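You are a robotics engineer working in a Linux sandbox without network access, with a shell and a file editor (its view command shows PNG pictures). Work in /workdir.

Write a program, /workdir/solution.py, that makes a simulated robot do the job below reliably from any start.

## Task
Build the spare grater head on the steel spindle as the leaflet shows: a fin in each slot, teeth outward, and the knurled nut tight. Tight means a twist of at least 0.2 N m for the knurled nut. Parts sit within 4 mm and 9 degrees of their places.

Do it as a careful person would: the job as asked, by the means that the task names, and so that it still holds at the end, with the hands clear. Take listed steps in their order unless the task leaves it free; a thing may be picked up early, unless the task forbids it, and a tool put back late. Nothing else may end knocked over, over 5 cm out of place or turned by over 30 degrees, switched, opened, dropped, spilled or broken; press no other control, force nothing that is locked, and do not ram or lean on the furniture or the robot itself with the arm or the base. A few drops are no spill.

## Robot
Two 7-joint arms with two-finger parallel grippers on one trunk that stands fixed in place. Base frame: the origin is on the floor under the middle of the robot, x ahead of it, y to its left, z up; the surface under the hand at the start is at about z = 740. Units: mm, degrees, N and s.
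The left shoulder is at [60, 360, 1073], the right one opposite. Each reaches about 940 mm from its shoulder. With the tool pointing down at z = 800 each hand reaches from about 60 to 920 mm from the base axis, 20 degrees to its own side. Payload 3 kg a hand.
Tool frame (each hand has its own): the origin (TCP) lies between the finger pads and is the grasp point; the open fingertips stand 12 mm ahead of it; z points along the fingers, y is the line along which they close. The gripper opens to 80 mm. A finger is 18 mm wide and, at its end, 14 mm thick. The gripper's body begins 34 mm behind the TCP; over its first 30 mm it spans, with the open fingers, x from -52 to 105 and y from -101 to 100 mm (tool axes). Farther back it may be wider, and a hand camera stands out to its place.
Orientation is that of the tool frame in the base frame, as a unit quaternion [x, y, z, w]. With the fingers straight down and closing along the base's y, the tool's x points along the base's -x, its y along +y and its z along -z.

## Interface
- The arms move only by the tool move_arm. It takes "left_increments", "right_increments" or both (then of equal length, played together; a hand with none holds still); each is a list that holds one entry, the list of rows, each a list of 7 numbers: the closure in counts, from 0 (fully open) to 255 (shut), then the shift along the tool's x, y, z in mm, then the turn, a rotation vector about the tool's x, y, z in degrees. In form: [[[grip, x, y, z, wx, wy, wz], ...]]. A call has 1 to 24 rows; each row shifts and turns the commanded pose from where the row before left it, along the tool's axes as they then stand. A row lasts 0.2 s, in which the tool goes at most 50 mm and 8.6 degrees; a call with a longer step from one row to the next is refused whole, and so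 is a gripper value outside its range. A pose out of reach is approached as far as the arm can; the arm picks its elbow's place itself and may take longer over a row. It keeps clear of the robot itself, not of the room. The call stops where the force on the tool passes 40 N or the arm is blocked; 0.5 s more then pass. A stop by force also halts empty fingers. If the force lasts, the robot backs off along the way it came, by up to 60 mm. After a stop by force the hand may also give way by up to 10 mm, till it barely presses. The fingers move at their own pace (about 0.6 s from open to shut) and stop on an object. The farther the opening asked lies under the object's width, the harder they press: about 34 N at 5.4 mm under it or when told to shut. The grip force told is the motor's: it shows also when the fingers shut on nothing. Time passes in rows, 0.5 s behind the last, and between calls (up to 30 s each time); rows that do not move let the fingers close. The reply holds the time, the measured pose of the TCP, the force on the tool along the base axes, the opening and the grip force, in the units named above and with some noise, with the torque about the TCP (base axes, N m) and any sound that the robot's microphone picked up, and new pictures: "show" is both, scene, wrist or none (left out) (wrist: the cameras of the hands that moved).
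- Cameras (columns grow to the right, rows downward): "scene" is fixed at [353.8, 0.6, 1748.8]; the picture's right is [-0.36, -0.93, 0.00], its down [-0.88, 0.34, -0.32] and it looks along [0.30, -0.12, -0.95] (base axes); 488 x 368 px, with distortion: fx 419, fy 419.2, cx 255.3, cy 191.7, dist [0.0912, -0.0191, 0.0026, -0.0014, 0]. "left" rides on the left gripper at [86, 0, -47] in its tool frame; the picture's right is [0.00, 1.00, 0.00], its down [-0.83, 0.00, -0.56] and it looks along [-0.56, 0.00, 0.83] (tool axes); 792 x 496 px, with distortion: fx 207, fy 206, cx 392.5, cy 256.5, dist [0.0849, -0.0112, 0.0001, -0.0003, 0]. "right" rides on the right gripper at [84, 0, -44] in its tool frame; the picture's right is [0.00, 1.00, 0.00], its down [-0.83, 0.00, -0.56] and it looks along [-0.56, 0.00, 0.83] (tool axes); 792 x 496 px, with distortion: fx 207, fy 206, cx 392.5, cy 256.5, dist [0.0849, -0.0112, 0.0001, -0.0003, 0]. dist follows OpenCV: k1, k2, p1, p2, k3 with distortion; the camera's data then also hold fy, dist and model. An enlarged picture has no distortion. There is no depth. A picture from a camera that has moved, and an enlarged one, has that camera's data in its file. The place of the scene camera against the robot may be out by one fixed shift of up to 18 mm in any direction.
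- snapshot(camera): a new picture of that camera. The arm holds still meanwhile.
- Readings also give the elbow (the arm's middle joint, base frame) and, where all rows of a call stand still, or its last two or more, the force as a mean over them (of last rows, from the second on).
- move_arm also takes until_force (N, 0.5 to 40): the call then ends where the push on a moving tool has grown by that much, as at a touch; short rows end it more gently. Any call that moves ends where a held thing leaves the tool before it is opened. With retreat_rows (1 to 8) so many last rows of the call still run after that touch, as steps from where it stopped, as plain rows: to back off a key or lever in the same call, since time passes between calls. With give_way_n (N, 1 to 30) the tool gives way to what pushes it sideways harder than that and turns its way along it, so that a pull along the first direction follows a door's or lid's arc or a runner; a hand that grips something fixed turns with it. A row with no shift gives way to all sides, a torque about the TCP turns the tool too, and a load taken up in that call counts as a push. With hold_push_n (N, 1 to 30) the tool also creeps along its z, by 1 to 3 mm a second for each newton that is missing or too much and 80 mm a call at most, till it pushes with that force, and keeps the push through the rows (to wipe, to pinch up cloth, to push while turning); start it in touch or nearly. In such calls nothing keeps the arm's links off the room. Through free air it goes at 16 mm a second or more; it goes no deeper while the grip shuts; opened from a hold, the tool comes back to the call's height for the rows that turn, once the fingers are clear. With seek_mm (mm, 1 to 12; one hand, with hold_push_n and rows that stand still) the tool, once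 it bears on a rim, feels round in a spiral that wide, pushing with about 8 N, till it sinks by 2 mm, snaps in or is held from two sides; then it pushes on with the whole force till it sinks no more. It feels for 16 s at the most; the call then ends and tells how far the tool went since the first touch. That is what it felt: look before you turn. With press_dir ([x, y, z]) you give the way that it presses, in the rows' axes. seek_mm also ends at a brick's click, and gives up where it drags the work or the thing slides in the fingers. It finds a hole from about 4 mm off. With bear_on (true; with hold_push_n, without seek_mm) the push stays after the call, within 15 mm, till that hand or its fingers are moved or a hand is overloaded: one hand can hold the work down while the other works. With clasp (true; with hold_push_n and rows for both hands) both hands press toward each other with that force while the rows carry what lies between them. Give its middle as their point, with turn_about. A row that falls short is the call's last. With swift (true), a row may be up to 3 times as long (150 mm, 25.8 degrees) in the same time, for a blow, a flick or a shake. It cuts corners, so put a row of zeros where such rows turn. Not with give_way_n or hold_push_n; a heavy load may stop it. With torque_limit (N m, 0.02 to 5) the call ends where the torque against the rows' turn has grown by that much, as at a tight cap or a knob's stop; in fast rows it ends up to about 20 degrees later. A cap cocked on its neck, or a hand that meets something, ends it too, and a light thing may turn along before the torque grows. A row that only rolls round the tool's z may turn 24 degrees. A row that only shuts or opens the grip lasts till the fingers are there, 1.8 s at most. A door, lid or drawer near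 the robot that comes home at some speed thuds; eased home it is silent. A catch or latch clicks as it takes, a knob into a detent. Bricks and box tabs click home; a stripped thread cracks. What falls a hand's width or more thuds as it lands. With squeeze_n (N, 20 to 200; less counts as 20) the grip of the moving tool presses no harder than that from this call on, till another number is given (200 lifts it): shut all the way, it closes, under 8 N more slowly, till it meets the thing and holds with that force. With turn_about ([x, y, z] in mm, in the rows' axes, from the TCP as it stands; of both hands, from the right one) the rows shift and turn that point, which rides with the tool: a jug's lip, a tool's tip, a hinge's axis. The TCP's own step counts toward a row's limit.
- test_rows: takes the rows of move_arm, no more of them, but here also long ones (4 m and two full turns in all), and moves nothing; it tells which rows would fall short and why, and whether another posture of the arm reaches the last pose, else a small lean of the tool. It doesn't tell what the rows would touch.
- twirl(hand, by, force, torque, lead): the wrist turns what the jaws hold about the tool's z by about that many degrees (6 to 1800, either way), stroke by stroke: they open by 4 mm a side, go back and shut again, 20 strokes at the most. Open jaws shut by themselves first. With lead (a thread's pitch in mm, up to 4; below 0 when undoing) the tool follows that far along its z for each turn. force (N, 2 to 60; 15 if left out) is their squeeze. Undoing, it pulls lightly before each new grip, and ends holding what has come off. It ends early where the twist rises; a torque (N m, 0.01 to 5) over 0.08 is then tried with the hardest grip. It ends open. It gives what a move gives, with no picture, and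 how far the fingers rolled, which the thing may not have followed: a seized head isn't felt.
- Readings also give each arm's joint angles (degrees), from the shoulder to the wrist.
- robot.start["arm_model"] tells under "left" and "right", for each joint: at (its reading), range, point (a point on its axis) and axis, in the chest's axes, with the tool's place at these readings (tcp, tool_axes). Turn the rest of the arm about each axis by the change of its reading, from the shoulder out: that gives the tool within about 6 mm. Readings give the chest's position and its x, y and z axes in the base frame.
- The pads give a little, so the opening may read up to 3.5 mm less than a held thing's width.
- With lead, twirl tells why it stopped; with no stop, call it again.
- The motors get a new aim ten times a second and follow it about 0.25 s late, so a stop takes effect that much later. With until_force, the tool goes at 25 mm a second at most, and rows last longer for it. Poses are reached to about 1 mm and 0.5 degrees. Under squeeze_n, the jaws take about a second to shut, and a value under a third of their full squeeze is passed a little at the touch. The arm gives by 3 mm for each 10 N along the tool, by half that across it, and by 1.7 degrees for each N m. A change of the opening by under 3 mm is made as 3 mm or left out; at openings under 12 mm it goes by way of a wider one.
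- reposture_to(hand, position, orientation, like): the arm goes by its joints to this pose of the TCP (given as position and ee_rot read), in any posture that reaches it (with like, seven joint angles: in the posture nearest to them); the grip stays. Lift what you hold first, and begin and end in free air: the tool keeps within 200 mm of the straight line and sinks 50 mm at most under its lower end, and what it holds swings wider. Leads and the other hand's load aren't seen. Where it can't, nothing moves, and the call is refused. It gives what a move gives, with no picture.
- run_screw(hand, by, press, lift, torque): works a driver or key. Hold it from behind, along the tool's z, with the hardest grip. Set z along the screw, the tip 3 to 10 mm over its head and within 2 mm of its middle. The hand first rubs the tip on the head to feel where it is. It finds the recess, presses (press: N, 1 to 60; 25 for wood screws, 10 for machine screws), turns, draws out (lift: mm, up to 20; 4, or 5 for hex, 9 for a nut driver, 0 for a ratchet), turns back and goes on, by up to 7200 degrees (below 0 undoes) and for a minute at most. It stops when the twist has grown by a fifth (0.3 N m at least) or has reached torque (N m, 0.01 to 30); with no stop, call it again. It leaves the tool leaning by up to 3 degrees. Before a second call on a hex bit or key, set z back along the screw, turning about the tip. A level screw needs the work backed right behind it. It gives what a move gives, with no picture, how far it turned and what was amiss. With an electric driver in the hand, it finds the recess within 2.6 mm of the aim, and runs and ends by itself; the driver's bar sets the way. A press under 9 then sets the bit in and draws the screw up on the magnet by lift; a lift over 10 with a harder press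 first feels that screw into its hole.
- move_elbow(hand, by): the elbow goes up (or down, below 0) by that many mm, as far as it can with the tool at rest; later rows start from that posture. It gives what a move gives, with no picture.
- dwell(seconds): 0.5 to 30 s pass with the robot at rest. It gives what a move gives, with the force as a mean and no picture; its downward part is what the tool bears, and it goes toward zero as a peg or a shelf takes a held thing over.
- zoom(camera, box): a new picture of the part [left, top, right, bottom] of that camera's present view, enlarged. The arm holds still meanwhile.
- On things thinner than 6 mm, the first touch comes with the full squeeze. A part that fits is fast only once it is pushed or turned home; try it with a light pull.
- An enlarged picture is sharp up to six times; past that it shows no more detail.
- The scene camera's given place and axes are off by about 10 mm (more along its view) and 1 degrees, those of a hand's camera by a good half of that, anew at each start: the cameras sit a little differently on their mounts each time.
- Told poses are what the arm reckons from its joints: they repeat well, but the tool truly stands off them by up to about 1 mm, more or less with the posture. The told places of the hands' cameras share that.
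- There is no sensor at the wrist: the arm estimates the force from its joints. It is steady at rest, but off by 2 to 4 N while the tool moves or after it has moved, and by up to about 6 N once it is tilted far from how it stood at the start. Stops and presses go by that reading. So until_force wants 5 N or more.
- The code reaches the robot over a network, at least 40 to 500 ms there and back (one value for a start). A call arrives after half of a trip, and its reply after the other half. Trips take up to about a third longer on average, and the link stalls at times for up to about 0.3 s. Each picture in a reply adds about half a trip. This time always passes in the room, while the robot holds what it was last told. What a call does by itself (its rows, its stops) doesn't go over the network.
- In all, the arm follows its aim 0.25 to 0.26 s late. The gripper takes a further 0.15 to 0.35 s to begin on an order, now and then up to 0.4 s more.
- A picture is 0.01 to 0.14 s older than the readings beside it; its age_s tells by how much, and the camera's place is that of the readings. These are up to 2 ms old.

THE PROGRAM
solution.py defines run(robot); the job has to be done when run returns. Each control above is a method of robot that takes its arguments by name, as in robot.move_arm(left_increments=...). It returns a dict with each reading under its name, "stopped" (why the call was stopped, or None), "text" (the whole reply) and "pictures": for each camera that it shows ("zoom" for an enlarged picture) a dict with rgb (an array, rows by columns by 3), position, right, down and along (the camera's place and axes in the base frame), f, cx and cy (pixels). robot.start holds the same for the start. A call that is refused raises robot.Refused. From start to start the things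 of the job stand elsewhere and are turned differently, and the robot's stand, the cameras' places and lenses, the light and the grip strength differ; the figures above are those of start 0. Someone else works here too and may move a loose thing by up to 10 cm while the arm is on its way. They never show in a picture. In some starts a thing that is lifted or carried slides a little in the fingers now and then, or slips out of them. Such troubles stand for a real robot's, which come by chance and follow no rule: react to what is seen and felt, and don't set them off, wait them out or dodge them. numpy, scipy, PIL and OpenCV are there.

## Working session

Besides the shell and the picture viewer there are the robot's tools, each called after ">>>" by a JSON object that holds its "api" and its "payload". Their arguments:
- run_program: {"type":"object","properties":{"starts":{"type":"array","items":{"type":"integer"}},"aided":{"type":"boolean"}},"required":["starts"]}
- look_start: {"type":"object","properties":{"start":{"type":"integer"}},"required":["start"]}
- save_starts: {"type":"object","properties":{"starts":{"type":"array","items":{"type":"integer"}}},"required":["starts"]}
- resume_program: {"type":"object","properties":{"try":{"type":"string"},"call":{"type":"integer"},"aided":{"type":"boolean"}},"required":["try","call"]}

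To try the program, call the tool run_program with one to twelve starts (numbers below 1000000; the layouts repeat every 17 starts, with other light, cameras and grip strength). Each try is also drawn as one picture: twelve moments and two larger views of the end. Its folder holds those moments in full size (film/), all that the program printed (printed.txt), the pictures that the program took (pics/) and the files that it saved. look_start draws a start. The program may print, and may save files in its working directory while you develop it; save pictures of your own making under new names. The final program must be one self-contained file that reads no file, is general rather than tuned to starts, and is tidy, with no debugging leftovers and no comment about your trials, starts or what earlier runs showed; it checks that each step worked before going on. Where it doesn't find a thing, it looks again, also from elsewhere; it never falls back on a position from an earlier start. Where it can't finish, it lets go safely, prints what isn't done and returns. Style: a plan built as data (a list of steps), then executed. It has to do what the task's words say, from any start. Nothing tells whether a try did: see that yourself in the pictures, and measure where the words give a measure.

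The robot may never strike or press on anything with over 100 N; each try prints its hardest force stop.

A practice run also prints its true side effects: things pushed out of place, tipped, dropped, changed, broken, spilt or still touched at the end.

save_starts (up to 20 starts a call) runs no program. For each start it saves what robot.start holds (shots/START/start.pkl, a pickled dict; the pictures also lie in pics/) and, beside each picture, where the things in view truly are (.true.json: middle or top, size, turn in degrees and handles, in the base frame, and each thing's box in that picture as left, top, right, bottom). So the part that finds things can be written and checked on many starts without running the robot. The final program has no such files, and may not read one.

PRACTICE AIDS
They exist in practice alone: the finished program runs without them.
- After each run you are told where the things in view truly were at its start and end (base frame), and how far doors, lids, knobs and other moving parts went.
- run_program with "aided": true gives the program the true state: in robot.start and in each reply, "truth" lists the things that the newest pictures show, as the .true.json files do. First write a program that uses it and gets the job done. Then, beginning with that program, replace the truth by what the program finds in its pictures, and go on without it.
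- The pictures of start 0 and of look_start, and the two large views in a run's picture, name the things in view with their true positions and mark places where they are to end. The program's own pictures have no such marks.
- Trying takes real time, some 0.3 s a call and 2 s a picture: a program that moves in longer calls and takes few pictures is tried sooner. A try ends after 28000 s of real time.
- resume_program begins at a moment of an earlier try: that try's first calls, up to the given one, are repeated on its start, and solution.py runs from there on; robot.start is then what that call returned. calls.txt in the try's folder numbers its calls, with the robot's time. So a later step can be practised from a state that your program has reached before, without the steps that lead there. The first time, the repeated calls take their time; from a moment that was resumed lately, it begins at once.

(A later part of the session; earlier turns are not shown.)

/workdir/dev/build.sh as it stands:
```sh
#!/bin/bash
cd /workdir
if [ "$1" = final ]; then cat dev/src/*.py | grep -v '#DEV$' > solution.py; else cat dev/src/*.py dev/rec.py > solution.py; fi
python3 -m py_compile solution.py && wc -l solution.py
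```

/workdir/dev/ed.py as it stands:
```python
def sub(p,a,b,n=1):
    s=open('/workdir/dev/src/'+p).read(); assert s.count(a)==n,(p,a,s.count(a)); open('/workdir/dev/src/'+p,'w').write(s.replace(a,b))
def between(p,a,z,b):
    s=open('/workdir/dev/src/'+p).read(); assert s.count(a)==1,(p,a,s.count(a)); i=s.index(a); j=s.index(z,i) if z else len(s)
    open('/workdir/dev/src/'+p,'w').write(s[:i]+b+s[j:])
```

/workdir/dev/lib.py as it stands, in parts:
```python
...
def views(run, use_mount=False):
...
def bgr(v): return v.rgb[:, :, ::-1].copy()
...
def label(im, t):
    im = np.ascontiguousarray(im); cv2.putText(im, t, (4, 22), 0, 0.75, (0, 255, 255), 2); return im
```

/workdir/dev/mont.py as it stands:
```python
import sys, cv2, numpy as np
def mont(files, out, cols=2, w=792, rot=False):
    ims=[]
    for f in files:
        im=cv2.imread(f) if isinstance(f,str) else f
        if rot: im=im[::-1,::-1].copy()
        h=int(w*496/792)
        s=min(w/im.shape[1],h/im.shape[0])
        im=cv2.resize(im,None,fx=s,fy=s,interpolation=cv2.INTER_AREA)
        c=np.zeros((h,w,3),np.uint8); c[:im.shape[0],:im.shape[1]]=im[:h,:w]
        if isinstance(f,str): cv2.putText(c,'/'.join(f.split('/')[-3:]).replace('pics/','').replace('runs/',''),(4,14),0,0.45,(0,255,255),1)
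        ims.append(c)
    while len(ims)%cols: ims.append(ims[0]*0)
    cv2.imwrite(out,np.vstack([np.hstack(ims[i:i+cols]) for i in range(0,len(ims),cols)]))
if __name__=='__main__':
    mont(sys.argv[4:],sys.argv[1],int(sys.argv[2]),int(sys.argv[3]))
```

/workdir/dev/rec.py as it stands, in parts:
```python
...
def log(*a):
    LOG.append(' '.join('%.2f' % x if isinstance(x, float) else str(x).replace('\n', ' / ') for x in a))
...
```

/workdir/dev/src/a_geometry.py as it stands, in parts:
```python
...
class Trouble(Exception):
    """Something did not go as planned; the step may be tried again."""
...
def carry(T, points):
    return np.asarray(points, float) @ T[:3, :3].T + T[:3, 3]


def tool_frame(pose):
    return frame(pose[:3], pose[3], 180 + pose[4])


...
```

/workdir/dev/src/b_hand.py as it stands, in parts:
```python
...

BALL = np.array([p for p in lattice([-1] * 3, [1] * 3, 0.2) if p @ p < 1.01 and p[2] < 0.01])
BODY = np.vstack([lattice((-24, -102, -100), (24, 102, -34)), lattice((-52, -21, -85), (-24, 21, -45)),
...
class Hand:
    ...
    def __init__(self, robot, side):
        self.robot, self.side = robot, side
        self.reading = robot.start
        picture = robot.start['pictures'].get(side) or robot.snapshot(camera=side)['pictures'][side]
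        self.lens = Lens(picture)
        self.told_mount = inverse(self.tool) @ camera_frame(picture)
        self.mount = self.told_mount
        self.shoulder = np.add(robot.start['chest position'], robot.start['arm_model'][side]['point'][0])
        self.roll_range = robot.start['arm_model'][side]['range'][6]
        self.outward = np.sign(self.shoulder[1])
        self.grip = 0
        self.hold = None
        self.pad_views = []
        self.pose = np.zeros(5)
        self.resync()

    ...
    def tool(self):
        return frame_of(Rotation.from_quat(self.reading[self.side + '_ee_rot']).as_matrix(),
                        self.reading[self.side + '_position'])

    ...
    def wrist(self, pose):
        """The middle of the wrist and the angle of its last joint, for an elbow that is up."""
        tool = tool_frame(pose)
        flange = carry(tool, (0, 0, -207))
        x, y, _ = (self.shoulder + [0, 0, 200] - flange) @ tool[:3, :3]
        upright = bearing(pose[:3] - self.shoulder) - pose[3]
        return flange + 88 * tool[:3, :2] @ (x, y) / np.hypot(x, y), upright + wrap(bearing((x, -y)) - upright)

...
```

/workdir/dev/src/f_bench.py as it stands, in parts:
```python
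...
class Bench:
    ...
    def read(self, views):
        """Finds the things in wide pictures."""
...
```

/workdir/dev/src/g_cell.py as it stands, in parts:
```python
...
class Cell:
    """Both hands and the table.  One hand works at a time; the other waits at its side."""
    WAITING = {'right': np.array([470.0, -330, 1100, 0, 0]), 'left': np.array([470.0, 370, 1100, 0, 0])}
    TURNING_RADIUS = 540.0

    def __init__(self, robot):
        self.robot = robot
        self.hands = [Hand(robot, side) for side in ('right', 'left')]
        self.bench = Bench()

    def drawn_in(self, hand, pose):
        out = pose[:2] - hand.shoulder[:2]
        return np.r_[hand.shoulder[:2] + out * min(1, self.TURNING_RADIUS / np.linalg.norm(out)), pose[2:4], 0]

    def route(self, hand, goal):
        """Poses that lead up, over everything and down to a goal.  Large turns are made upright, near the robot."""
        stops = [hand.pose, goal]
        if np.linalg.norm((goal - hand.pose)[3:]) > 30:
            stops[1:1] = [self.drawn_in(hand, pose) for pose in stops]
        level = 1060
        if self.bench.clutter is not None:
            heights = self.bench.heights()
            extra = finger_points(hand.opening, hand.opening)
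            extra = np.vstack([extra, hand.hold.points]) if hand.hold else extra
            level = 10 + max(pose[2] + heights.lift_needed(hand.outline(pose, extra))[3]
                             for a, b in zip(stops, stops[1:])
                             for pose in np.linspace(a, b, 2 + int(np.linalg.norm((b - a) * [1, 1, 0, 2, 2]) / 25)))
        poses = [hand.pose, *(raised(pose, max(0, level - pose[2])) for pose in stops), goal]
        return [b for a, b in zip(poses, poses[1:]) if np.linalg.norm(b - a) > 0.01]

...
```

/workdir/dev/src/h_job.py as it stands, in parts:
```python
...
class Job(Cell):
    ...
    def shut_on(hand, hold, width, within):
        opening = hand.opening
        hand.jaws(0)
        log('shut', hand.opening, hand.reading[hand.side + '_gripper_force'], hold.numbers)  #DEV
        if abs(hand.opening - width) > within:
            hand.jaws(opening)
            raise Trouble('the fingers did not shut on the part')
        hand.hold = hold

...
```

```bash
cd /workdir; export OMP_NUM_THREADS=1; R=$(ls -d runs/* | tail -1); echo $R; grep '^touch\|^  shut\|^  lifted\|^gone\|CRASH\|!!' $R/log.txt | cut -c1-200; cat > dev/pics.py <<'E'
from lib import *
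V,H,T=views(sys.argv[1],True)
ims=[label(bgr(v),v.tag+' '+v.hand.side[0]) for v in V if v.tag.startswith(tuple(sys.argv[2].split(',')))]
sl=slice(*[int(a) if a else None for a in (sys.argv[5] if len(sys.argv)>5 else ':').split(':')])
print(len(ims)); mont(ims[sl],'tmp/m.png',int(sys.argv[3]),int(sys.argv[4]))
E
python3 dev/pics.py $R pinch 4 400
```

```text
runs/021_start16
touch 0 [443.5  55.1 752.4] [-0.5, 1.4, 0.5]
  shut pressed [444.5  55.  752.3] [-1.0, 3.7, 8.0]
  shut 24.90 17.20 [444.5  54.3 752.4] [-1.1, 0.3, 9.0]
  lifted None 24.90 ([444.0, 55.0, 767.0], -172.0, 90, [767.0, 768.0])
touch 0 [570.1 -43.6 753.7] [-0.2, 0.2, -0.7]
  shut pressed [570.1 -43.6 752.9] [-1.3, 1.4, 8.0]
  shut 54.20 0.20 [571.1 -43.5 753.2] [-0.7, 2.8, 7.9]
  lifted None 53.90 ([570.0, -43.0, 741.0], 85.0, 90, [740.0, 741.0])
touch 30 [642.4 -89.8 769.1] [2.0, 0.0, 0.3]
  shut pressed [642.4 -89.8 769. ] [0.9, 0.9, 5.9]
!! call 94 stopped in row 1 (right hand): the held thing left the tool; the commanded pose is now the measured one {} 001, 1.0]] / stopped in row 1 (right hand): the held thing left the tool; the comm
CRASH Traceback (most recent call last): /   File "solution.py", line 1363, in run /     try: _run(Spy(robot)) /          ~~~~^^^^^^^^^^^^ /   File "solution.py", line 1402, in _run /     hand.send([[
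5
```

View /workdir/tmp/m.png

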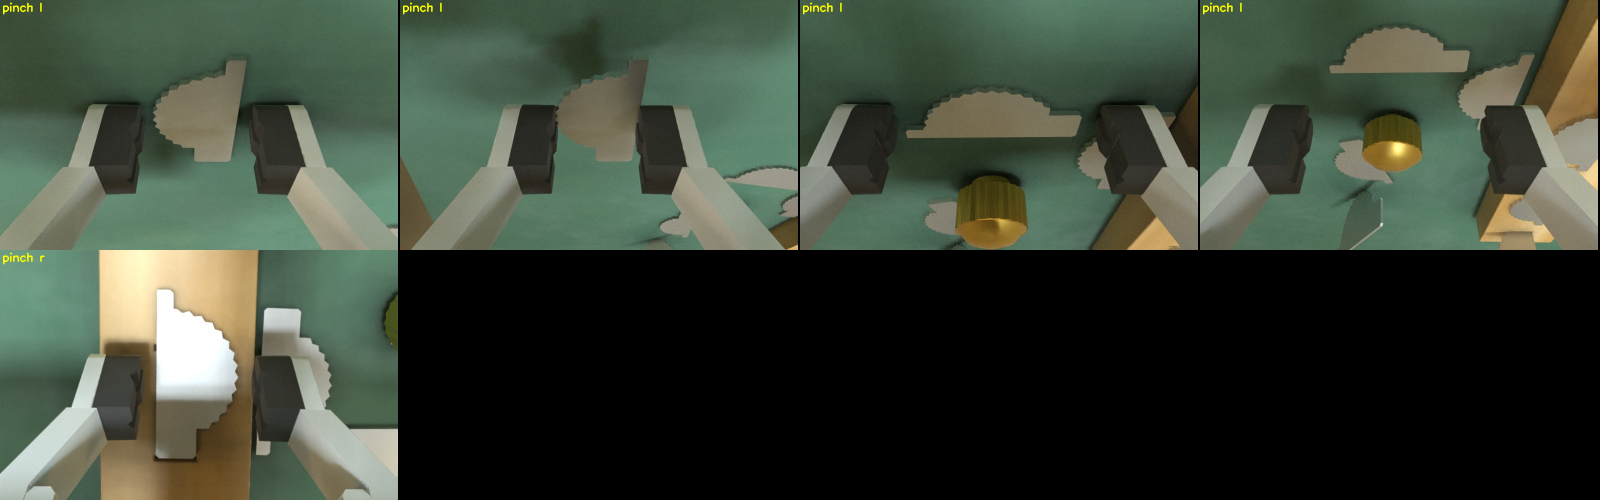

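```bash
cd /workdir/dev; export OMP_NUM_THREADS=1; python3 - <<'E'
from ed import *
between('g_cell.py','    def drawn_in(self, hand, pose):','        level = 1060','''    def drawn_in(self, hand, pose):
        """The pose shifted so that the wrist is at an easy distance from the shoulder."""
        out = (carry(tool_frame(pose), FLANGE) - hand.shoulder) * [1, 1, 0]
        reach = np.linalg.norm(out)
        return pose + [*(out * (np.clip(reach, *self.EASY_REACH) / reach - 1)), 0, 0]

    def route(self, hand, goal):
        """Poses that lead up, over everything and down to a goal.  Large turns are made at an easy reach."""
        stops = [hand.pose, goal]
        turn = np.linalg.norm((goal - hand.pose)[3:])
        if turn > 30:
            stops[1:1] = [self.drawn_in(hand, pose) for pose in np.linspace(hand.pose, goal, 2 + int(turn / 70))]
''')
sub('g_cell.py',"    TURNING_RADIUS = 540.0\n","    EASY_REACH = (500.0, 620.0)\n")
sub('b_hand.py',"flange = carry(tool, (0, 0, -207))","flange = carry(tool, FLANGE)")
sub('b_hand.py',"BALL = np.array(","FLANGE = (0, 0, -207)\nBALL = np.array(")
sub('b_hand.py',"            self.hold = None\n            raise Trouble(f'what","            log('SLIP', getattr(self.hold.thing, 'name', 'fin') if self.hold else None, self.tool[:3, 3], self.reading['clock'])  #DEV\n            self.hold = None\n            raise Trouble(f'what")
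sub('h_job.py',"hand.reading[hand.side + '_gripper_force'], hold.numbers)  #DEV","hand.reading[hand.side + '_gripper_force'], hold.numbers, hand.tool[:3, 3], hand.reading['clock'])  #DEV")
E
cd ..; dev/build.sh
cat > dev/sum.py <<'E'
import sys,glob,re
for d in sorted(glob.glob(f'/workdir/runs/{sys.argv[1]}_start*')):
    L=open(d+'/log.txt').read().split('\n'); print('##',d.split('/')[-1],'lifts',sum(l.startswith('shut') for l in L),'downs',sum(l.startswith('down') for l in L),L[-2][:20])
    step=last=''
    for l in L:
        if l.startswith('=='): step=l[3:]
        if l.startswith('shut'): last=l
        if l.startswith('SLIP'): print('  ',l,'| from',last[last.rindex('['):])
        if l.startswith(('TROUBLE','CRASH')) or l.startswith('!!') and 'left the tool' not in l: print('  ',l[:150] if l[0]!='C' else l[-300:])
        if l.startswith('hold'):
            v=[float(x) for x in re.search(r'\[(.*?)\]',l)[1].split()]
            if max(abs(v[0]),abs(v[2]))>1.6 or abs(v[3])>2: print('   slid?',step,l)
        if l.startswith('seat') and (float(l.split()[-1])<0.4 or abs(float(re.search(r'\[(.*?)\]',l)[1].split()[2]))>2): print('   seat?',step,l)
        if l.startswith('twirl') and 'strokes' in l and 'call it again' not in l and len(sys.argv)>2: print('  ',l[:260])
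E
```

```text
1372 solution.py
```

>>> {"api": "run_program", "payload": {"starts": [13,14,15,16,3,12], "aided": true}}

```text
start 13: the program ran to its end; ended at 1235 s after 759 calls; force stops 0; side effects: none; picture: runs/022_start13/film.png
truly, at the start (base frame, mm): brass back plate middle [697.0, 17.0, 760.0], turned 2.0 degrees; slotted hub middle [653.0, -267.0, 747.0], turned 150.0 degrees; toothed fin middle [485.0, -12.0, 772.0], turned 175.0 degrees; toothed fin middle [482.0, -50.0, 772.0], turned 175.0 degrees; toothed fin middle [479.0, -88.0, 772.0], turned 175.0 degrees; toothed fin middle [476.0, -126.0, 772.0], turned 175.0 degrees; toothed fin middle [473.0, -164.0, 772.0], turned 175.0 degrees; toothed fin middle [470.0, -202.0, 772.0], turned 175.0 degrees; toothed fin middle [467.0, -239.0, 772.0], turned 175.0 degrees; toothed fin middle [464.0, -277.0, 772.0], turned 175.0 degrees; nose cap middle [733.0, -142.0, 749.0], turned 122.0 degrees; fibre washer middle [622.0, 15.0, 759.0], turned 2.0 degrees; knurled nut middle [763.0, -61.0, 750.0], turned -20.0 degrees; perforated sleeve middle [545.0, 185.0, 769.0], turned 0.0 degrees; steel cup middle [505.0, 295.0, 757.0], turned 0.0 degrees; drain disc middle [675.0, 140.0, 755.0], turned 0.0 degrees
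truly, at the end (base frame, mm): brass back plate middle [635.0, -145.0, 810.0], turned -136.0 degrees; slotted hub middle [635.0, -145.0, 819.0], turned -10.0 degrees; toothed fin middle [637.0, -122.0, 844.0], turned 80.0 degrees; toothed fin middle [652.0, -130.0, 844.0], turned 35.0 degrees; toothed fin middle [650.0, -163.0, 844.0], turned -55.0 degrees; toothed fin middle [617.0, -159.0, 844.0], turned -145.0 degrees; toothed fin middle [623.0, -126.0, 844.0], turned 124.0 degrees; toothed fin middle [629.0, -167.0, 844.0], turned -100.0 degrees; toothed fin middle [613.0, -141.0, 844.0], turned 170.0 degrees; toothed fin middle [658.0, -147.0, 844.0], turned -10.0 degrees; nose cap middle [635.0, -145.0, 877.0], turned 98.0 degrees; fibre washer middle [635.0, -145.0, 887.0], turned -60.0 degrees; knurled nut middle [635.0, -145.0, 898.0], turned -17.0 degrees; steel cup middle [505.0, 295.0, 757.0], turned 0.0 degrees; steel spindle middle [635.0, -145.0, 825.0], turned -96.0 degrees; perforated sleeve middle [545.0, 185.0, 769.0], turned 0.0 degrees
Could not put on the slotted hub: the slotted hub is not where it was.
Could not put on the slotted hub: the slotted hub is not where it was.
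The grater head is built.

start 14: the program ran to its end; ended at 1300 s after 711 calls; force stops 0; side effects: none; picture: runs/022_start14/film.png
truly, at the start (base frame, mm): brass back plate middle [749.0, 96.0, 760.0], turned -12.0 degrees; slotted hub middle [713.0, -170.0, 747.0], turned -41.0 degrees; toothed fin middle [575.0, 31.0, 772.0], turned 172.0 degrees; toothed fin middle [569.0, -7.0, 772.0], turned 172.0 degrees; toothed fin middle [564.0, -45.0, 772.0], turned 172.0 degrees; toothed fin middle [558.0, -82.0, 772.0], turned 172.0 degrees; toothed fin middle [552.0, -120.0, 772.0], turned 172.0 degrees; toothed fin middle [547.0, -157.0, 772.0], turned 172.0 degrees; toothed fin middle [541.0, -195.0, 772.0], turned 172.0 degrees; toothed fin middle [536.0, -233.0, 772.0], turned 172.0 degrees; nose cap middle [736.0, -294.0, 749.0], turned 160.0 degrees; fibre washer middle [676.0, 111.0, 759.0], turned -12.0 degrees; knurled nut middle [656.0, -306.0, 750.0], turned 106.0 degrees; steel spindle middle [685.0, -45.0, 825.0], turned -90.0 degrees; fin holder middle [562.0, -102.0, 747.0], turned -98.0 degrees
truly, at the end (base frame, mm): brass back plate middle [685.0, -45.0, 810.0], turned -154.0 degrees; slotted hub middle [685.0, -45.0, 819.0], turned 169.0 degrees; toothed fin middle [687.0, -22.0, 844.0], turned 79.0 degrees; toothed fin middle [697.0, -65.0, 844.0], turned -56.0 degrees; toothed fin middle [665.0, -57.0, 844.0], turned -146.0 degrees; toothed fin middle [671.0, -27.0, 844.0], turned 124.0 degrees; toothed fin middle [705.0, -33.0, 844.0], turned 34.0 degrees; toothed fin middle [682.0, -68.0, 844.0], turned -101.0 degrees; toothed fin middle [662.0, -43.0, 844.0], turned 169.0 degrees; toothed fin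 middle [708.0, -47.0, 844.0], turned -11.0 degrees; nose cap middle [685.0, -45.0, 877.0], turned -141.0 degrees; fibre washer middle [684.0, -45.0, 887.0], turned -15.0 degrees; knurled nut middle [685.0, -45.0, 898.0], turned -2.0 degrees; steel cup middle [555.0, 395.0, 757.0], turned 0.0 degrees; perforated sleeve middle [595.0, 285.0, 769.0], turned 0.0 degrees; fin holder middle [561.0, -105.0, 747.0], turned -98.0 degrees
Could not put on the slotted hub: the slotted hub is not where it was.
The grater head is built.

start 15: the program ran to its end; ended at 1015 s after 681 calls; force stops 0; side effects: none; picture: runs/022_start15/film.png
truly, at the start (base frame, mm): brass back plate middle [709.0, 110.0, 760.0], turned 18.0 degrees; slotted hub middle [666.0, -194.0, 747.0], turned -129.0 degrees; toothed fin middle [538.0, 104.0, 772.0], turned 176.0 degrees; toothed fin middle [535.0, 67.0, 772.0], turned 176.0 degrees; toothed fin middle [533.0, 29.0, 772.0], turned 176.0 degrees; toothed fin middle [530.0, -9.0, 772.0], turned 176.0 degrees; toothed fin middle [528.0, -47.0, 772.0], turned 176.0 degrees; toothed fin middle [525.0, -85.0, 772.0], turned 176.0 degrees; toothed fin middle [523.0, -123.0, 772.0], turned 176.0 degrees; toothed fin middle [520.0, -161.0, 772.0], turned 176.0 degrees; nose cap middle [565.0, -281.0, 749.0], turned -45.0 degrees; fibre washer middle [638.0, 86.0, 759.0], turned 18.0 degrees; knurled nut middle [709.0, -275.0, 750.0], turned 68.0 degrees; perforated sleeve middle [595.0, 285.0, 769.0], turned 0.0 degrees; steel cup middle [555.0, 395.0, 757.0], turned 0.0 degrees; washer rest middle [676.0, 99.0, 749.0], turned -72.0 degrees
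truly, at the end (base frame, mm): brass back plate middle [685.0, -45.0, 810.0], turned -129.0 degrees; slotted hub middle [685.0, -45.0, 819.0], turned -96.0 degrees; toothed fin middle [686.0, -21.0, 844.0], turned 84.0 degrees; toothed fin middle [701.0, -61.0, 844.0], turned -51.0 degrees; toothed fin middle [667.0, -59.0, 844.0], turned -141.0 degrees; toothed fin middle [671.0, -27.0, 844.0], turned 129.0 degrees; toothed fin middle [702.0, -29.0, 844.0], turned 39.0 degrees; toothed fin middle [683.0, -68.0, 844.0], turned -96.0 degrees; toothed fin middle [662.0, -42.0, 844.0], turned 174.0 degrees; toothed fin middle [708.0, -45.0, 844.0], turned -6.0 degrees; nose cap middle [685.0, -45.0, 877.0], turned -147.0 degrees; fibre washer middle [685.0, -45.0, 887.0], turned 85.0 degrees; knurled nut middle [685.0, -45.0, 898.0], turned 156.0 degrees; steel cup middle [555.0, 395.0, 757.0], turned 0.0 degrees; perforated sleeve middle [595.0, 285.0, 769.0], turned 0.0 degrees; spouted drip pan middle [734.0, 370.0, 751.0], turned -90.0 degrees
The grater head is built.

start 16: the program ran to its end; ended at 728 s after 592 calls; force stops 0; side effects: gh washer is still touched; picture: runs/022_start16/film.png
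truly, at the start (base frame, mm): brass back plate middle [831.0, 70.0, 760.0], turned -18.0 degrees; slotted hub middle [767.0, -222.0, 747.0], turned 175.0 degrees; toothed fin middle [658.0, 53.0, 772.0], turned 174.0 degrees; toothed fin middle [654.0, 15.0, 772.0], turned 174.0 degrees; toothed fin middle [650.0, -22.0, 772.0], turned 174.0 degrees; toothed fin middle [646.0, -60.0, 772.0], turned 174.0 degrees; toothed fin middle [642.0, -98.0, 772.0], turned 174.0 degrees; toothed fin middle [637.0, -136.0, 772.0], turned 174.0 degrees; toothed fin middle [633.0, -173.0, 772.0], turned 174.0 degrees; toothed fin middle [629.0, -211.0, 772.0], turned 174.0 degrees; nose cap middle [822.0, -146.0, 749.0], turned 66.0 degrees; fibre washer middle [760.0, 93.0, 759.0], turned -18.0 degrees; knurled nut middle [562.0, -97.0, 750.0], turned 38.0 degrees; perforated sleeve middle [695.0, 285.0, 769.0], turned 0.0 degrees; steel spindle middle [785.0, -45.0, 825.0], turned -90.0 degrees; fin holder middle [650.0, -80.0, 747.0], turned -96.0 degrees
truly, at the end (base frame, mm): brass back plate middle [784.0, -45.0, 810.0], turned -33.0 degrees; slotted hub middle [785.0, -45.0, 819.0], turned 180.0 degrees; toothed fin middle [801.0, -62.0, 844.0], turned -45.0 degrees; toothed fin middle [767.0, -61.0, 844.0], turned -135.0 degrees; toothed fin middle [767.0, -30.0, 845.0], turned 135.0 degrees; toothed fin middle [783.0, -68.0, 844.0], turned -90.0 degrees; toothed fin middle [762.0, -43.0, 844.0], turned 180.0 degrees; nose cap middle [785.0, -45.0, 877.0], turned -64.0 degrees; fibre washer middle [759.0, 92.0, 780.0], turned -17.0 degrees; knurled nut middle [562.0, -97.0, 750.0], turned 38.0 degrees; washer rest middle [797.0, 79.0, 749.0], turned -107.0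 degrees; steel spindle middle [785.0, -45.0, 825.0], turned -90.0 degrees; drain disc middle [825.0, 240.0, 755.0], turned 0.0 degrees; perforated sleeve middle [695.0, 285.0, 769.0], turned 0.0 degrees; fin holder middle [650.0, -82.0, 747.0], turned -96.0 degrees; spouted drip pan middle [834.0, 370.0, 751.0], turned -90.0 degrees
Could not put on the red washer: there is no clear way to the spindle.
Could not put on the red washer: there is no clear way to the spindle.
Could not put on the red washer: there is no clear way to the spindle.
Not done: put on the red washer; screw the knurled nut tight; take the hands away

start 3: the program ran to its end; ended at 481 s after 380 calls; force stops 0; side effects: none; picture: runs/022_start3/film.png
truly, at the start (base frame, mm): brass back plate middle [803.0, 87.0, 760.0], turned 1.0 degrees; slotted hub middle [719.0, -345.0, 747.0], turned 164.0 degrees; toothed fin middle [587.0, 144.0, 772.0], turned -175.0 degrees; toothed fin middle [591.0, 106.0, 772.0], turned -175.0 degrees; toothed fin middle [594.0, 68.0, 772.0], turned -175.0 degrees; toothed fin middle [597.0, 30.0, 772.0], turned -175.0 degrees; toothed fin middle [600.0, -7.0, 772.0], turned -175.0 degrees; toothed fin middle [603.0, -45.0, 772.0], turned -175.0 degrees; toothed fin middle [606.0, -83.0, 772.0], turned -175.0 degrees; toothed fin middle [609.0, -121.0, 772.0], turned -175.0 degrees; nose cap middle [761.0, -260.0, 749.0], turned 164.0 degrees; fibre washer middle [728.0, 85.0, 759.0], turned 1.0 degrees; knurled nut middle [529.0, -141.0, 750.0], turned -130.0 degrees; perforated sleeve middle [645.0, 235.0, 769.0], turned 0.0 degrees; steel cup middle [605.0, 345.0, 757.0], turned 0.0 degrees; fin holder middle [605.0,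 12.0, 747.0], turned -85.0 degrees
truly, at the end (base frame, mm): brass back plate middle [735.0, -96.0, 810.0], turned -69.0 degrees; slotted hub middle [735.0, -95.0, 819.0], turned -179.0 degrees; toothed fin middle [737.0, -72.0, 844.0], turned 91.0 degrees; toothed fin middle [591.0, 106.0, 772.0], turned -175.0 degrees; toothed fin middle [594.0, 68.0, 772.0], turned -175.0 degrees; toothed fin middle [597.0, 30.0, 772.0], turned -175.0 degrees; toothed fin middle [600.0, -8.0, 772.0], turned -175.0 degrees; toothed fin middle [736.0, -117.0, 844.0], turned -90.0 degrees; toothed fin middle [712.0, -95.0, 845.0], turned -179.0 degrees; toothed fin middle [758.0, -94.0, 844.0], turned 1.0 degrees; nose cap middle [761.0, -260.0, 749.0], turned 164.0 degrees; fibre washer middle [728.0, 85.0, 759.0], turned 1.0 degrees; knurled nut middle [529.0, -141.0, 750.0], turned -130.0 degrees; steel spindle middle [735.0, -95.0, 825.0], turned -90.0 degrees; head leaflet middle [914.0, -214.0, 873.0], turned -92.0 degrees; steel cup middle [605.0, 345.0, 757.0], turned 0.0 degrees
Could not put a fin in the slot at 45 degrees: there is no clear way to the slot.
Could not put a fin in the slot at 45 degrees: there is no clear way to the slot.
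Could not put a fin in the slot at 45 degrees: there is no clear way to the slot.
Not done: put a fin in the slot at 45 degrees; put a fin in the slot at 135 degrees; put a fin in the slot at 225 degrees; put a fin in the slot at 315 degrees; put on the nose cap; put on the red washer; screw the knurled nut tight; take the hands away

start 12: the program ran to its end; ended at 1071 s after 792 calls; force stops 0; side effects: none; picture: runs/022_start12/film.png
truly, at the start (base frame, mm): brass back plate middle [713.0, 46.0, 760.0], turned -14.0 degrees; slotted hub middle [395.0, -85.0, 747.0], turned 36.0 degrees; toothed fin middle [501.0, 38.0, 772.0], turned -179.0 degrees; toothed fin middle [502.0, 0.0, 772.0], turned -179.0 degrees; toothed fin middle [502.0, -38.0, 772.0], turned -179.0 degrees; toothed fin middle [503.0, -76.0, 772.0], turned -179.0 degrees; toothed fin middle [503.0, -114.0, 772.0], turned -179.0 degrees; toothed fin middle [504.0, -152.0, 772.0], turned -179.0 degrees; toothed fin middle [504.0, -190.0, 772.0], turned -179.0 degrees; toothed fin middle [505.0, -228.0, 772.0], turned -179.0 degrees; nose cap middle [381.0, -218.0, 749.0], turned 28.0 degrees; fibre washer middle [641.0, 64.0, 759.0], turned -14.0 degrees; knurled nut middle [651.0, -206.0, 750.0], turned 141.0 degrees; perforated sleeve middle [545.0, 235.0, 769.0], turned 0.0 degrees; drain disc middle [675.0, 190.0, 755.0], turned 0.0 degrees; washer rest middle [679.0, 54.0, 749.0], turned -104.0 degrees
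truly, at the end (base frame, mm): brass back plate middle [635.0, -95.0, 810.0], turned -149.0 degrees; slotted hub middle [635.0, -95.0, 819.0], turned -6.0 degrees; toothed fin middle [638.0, -72.0, 844.0], turned 84.0 degrees; toothed fin middle [650.0, -113.0, 844.0], turned -51.0 degrees; toothed fin middle [619.0, -110.0, 844.0], turned -141.0 degrees; toothed fin middle [621.0, -77.0, 844.0], turned 129.0 degrees; toothed fin middle [652.0, -79.0, 844.0], turned 39.0 degrees; toothed fin middle [631.0, -118.0, 844.0], turned -96.0 degrees; toothed fin middle [612.0, -94.0, 844.0], turned 174.0 degrees; toothed fin middle [658.0, -97.0, 844.0], turned -5.0 degrees; nose cap middle [636.0, -95.0, 877.0], turned 107.0 degrees; fibre washer middle [635.0, -95.0, 887.0], turned -23.0 degrees; knurled nut middle [635.0, -95.0, 898.0], turned 122.0 degrees; steel cup middle [505.0, 345.0, 757.0], turned 0.0 degrees; perforated sleeve middle [545.0, 235.0, 769.0], turned 0.0 degrees; steel spindle middle [635.0, -95.0, 825.0], turned -96.0 degrees
Could not put on the slotted hub: the slotted hub is not where it was.
Could not screw the knurled nut tight: the knurled nut does not sit right in the fingers.
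The grater head is built.
```

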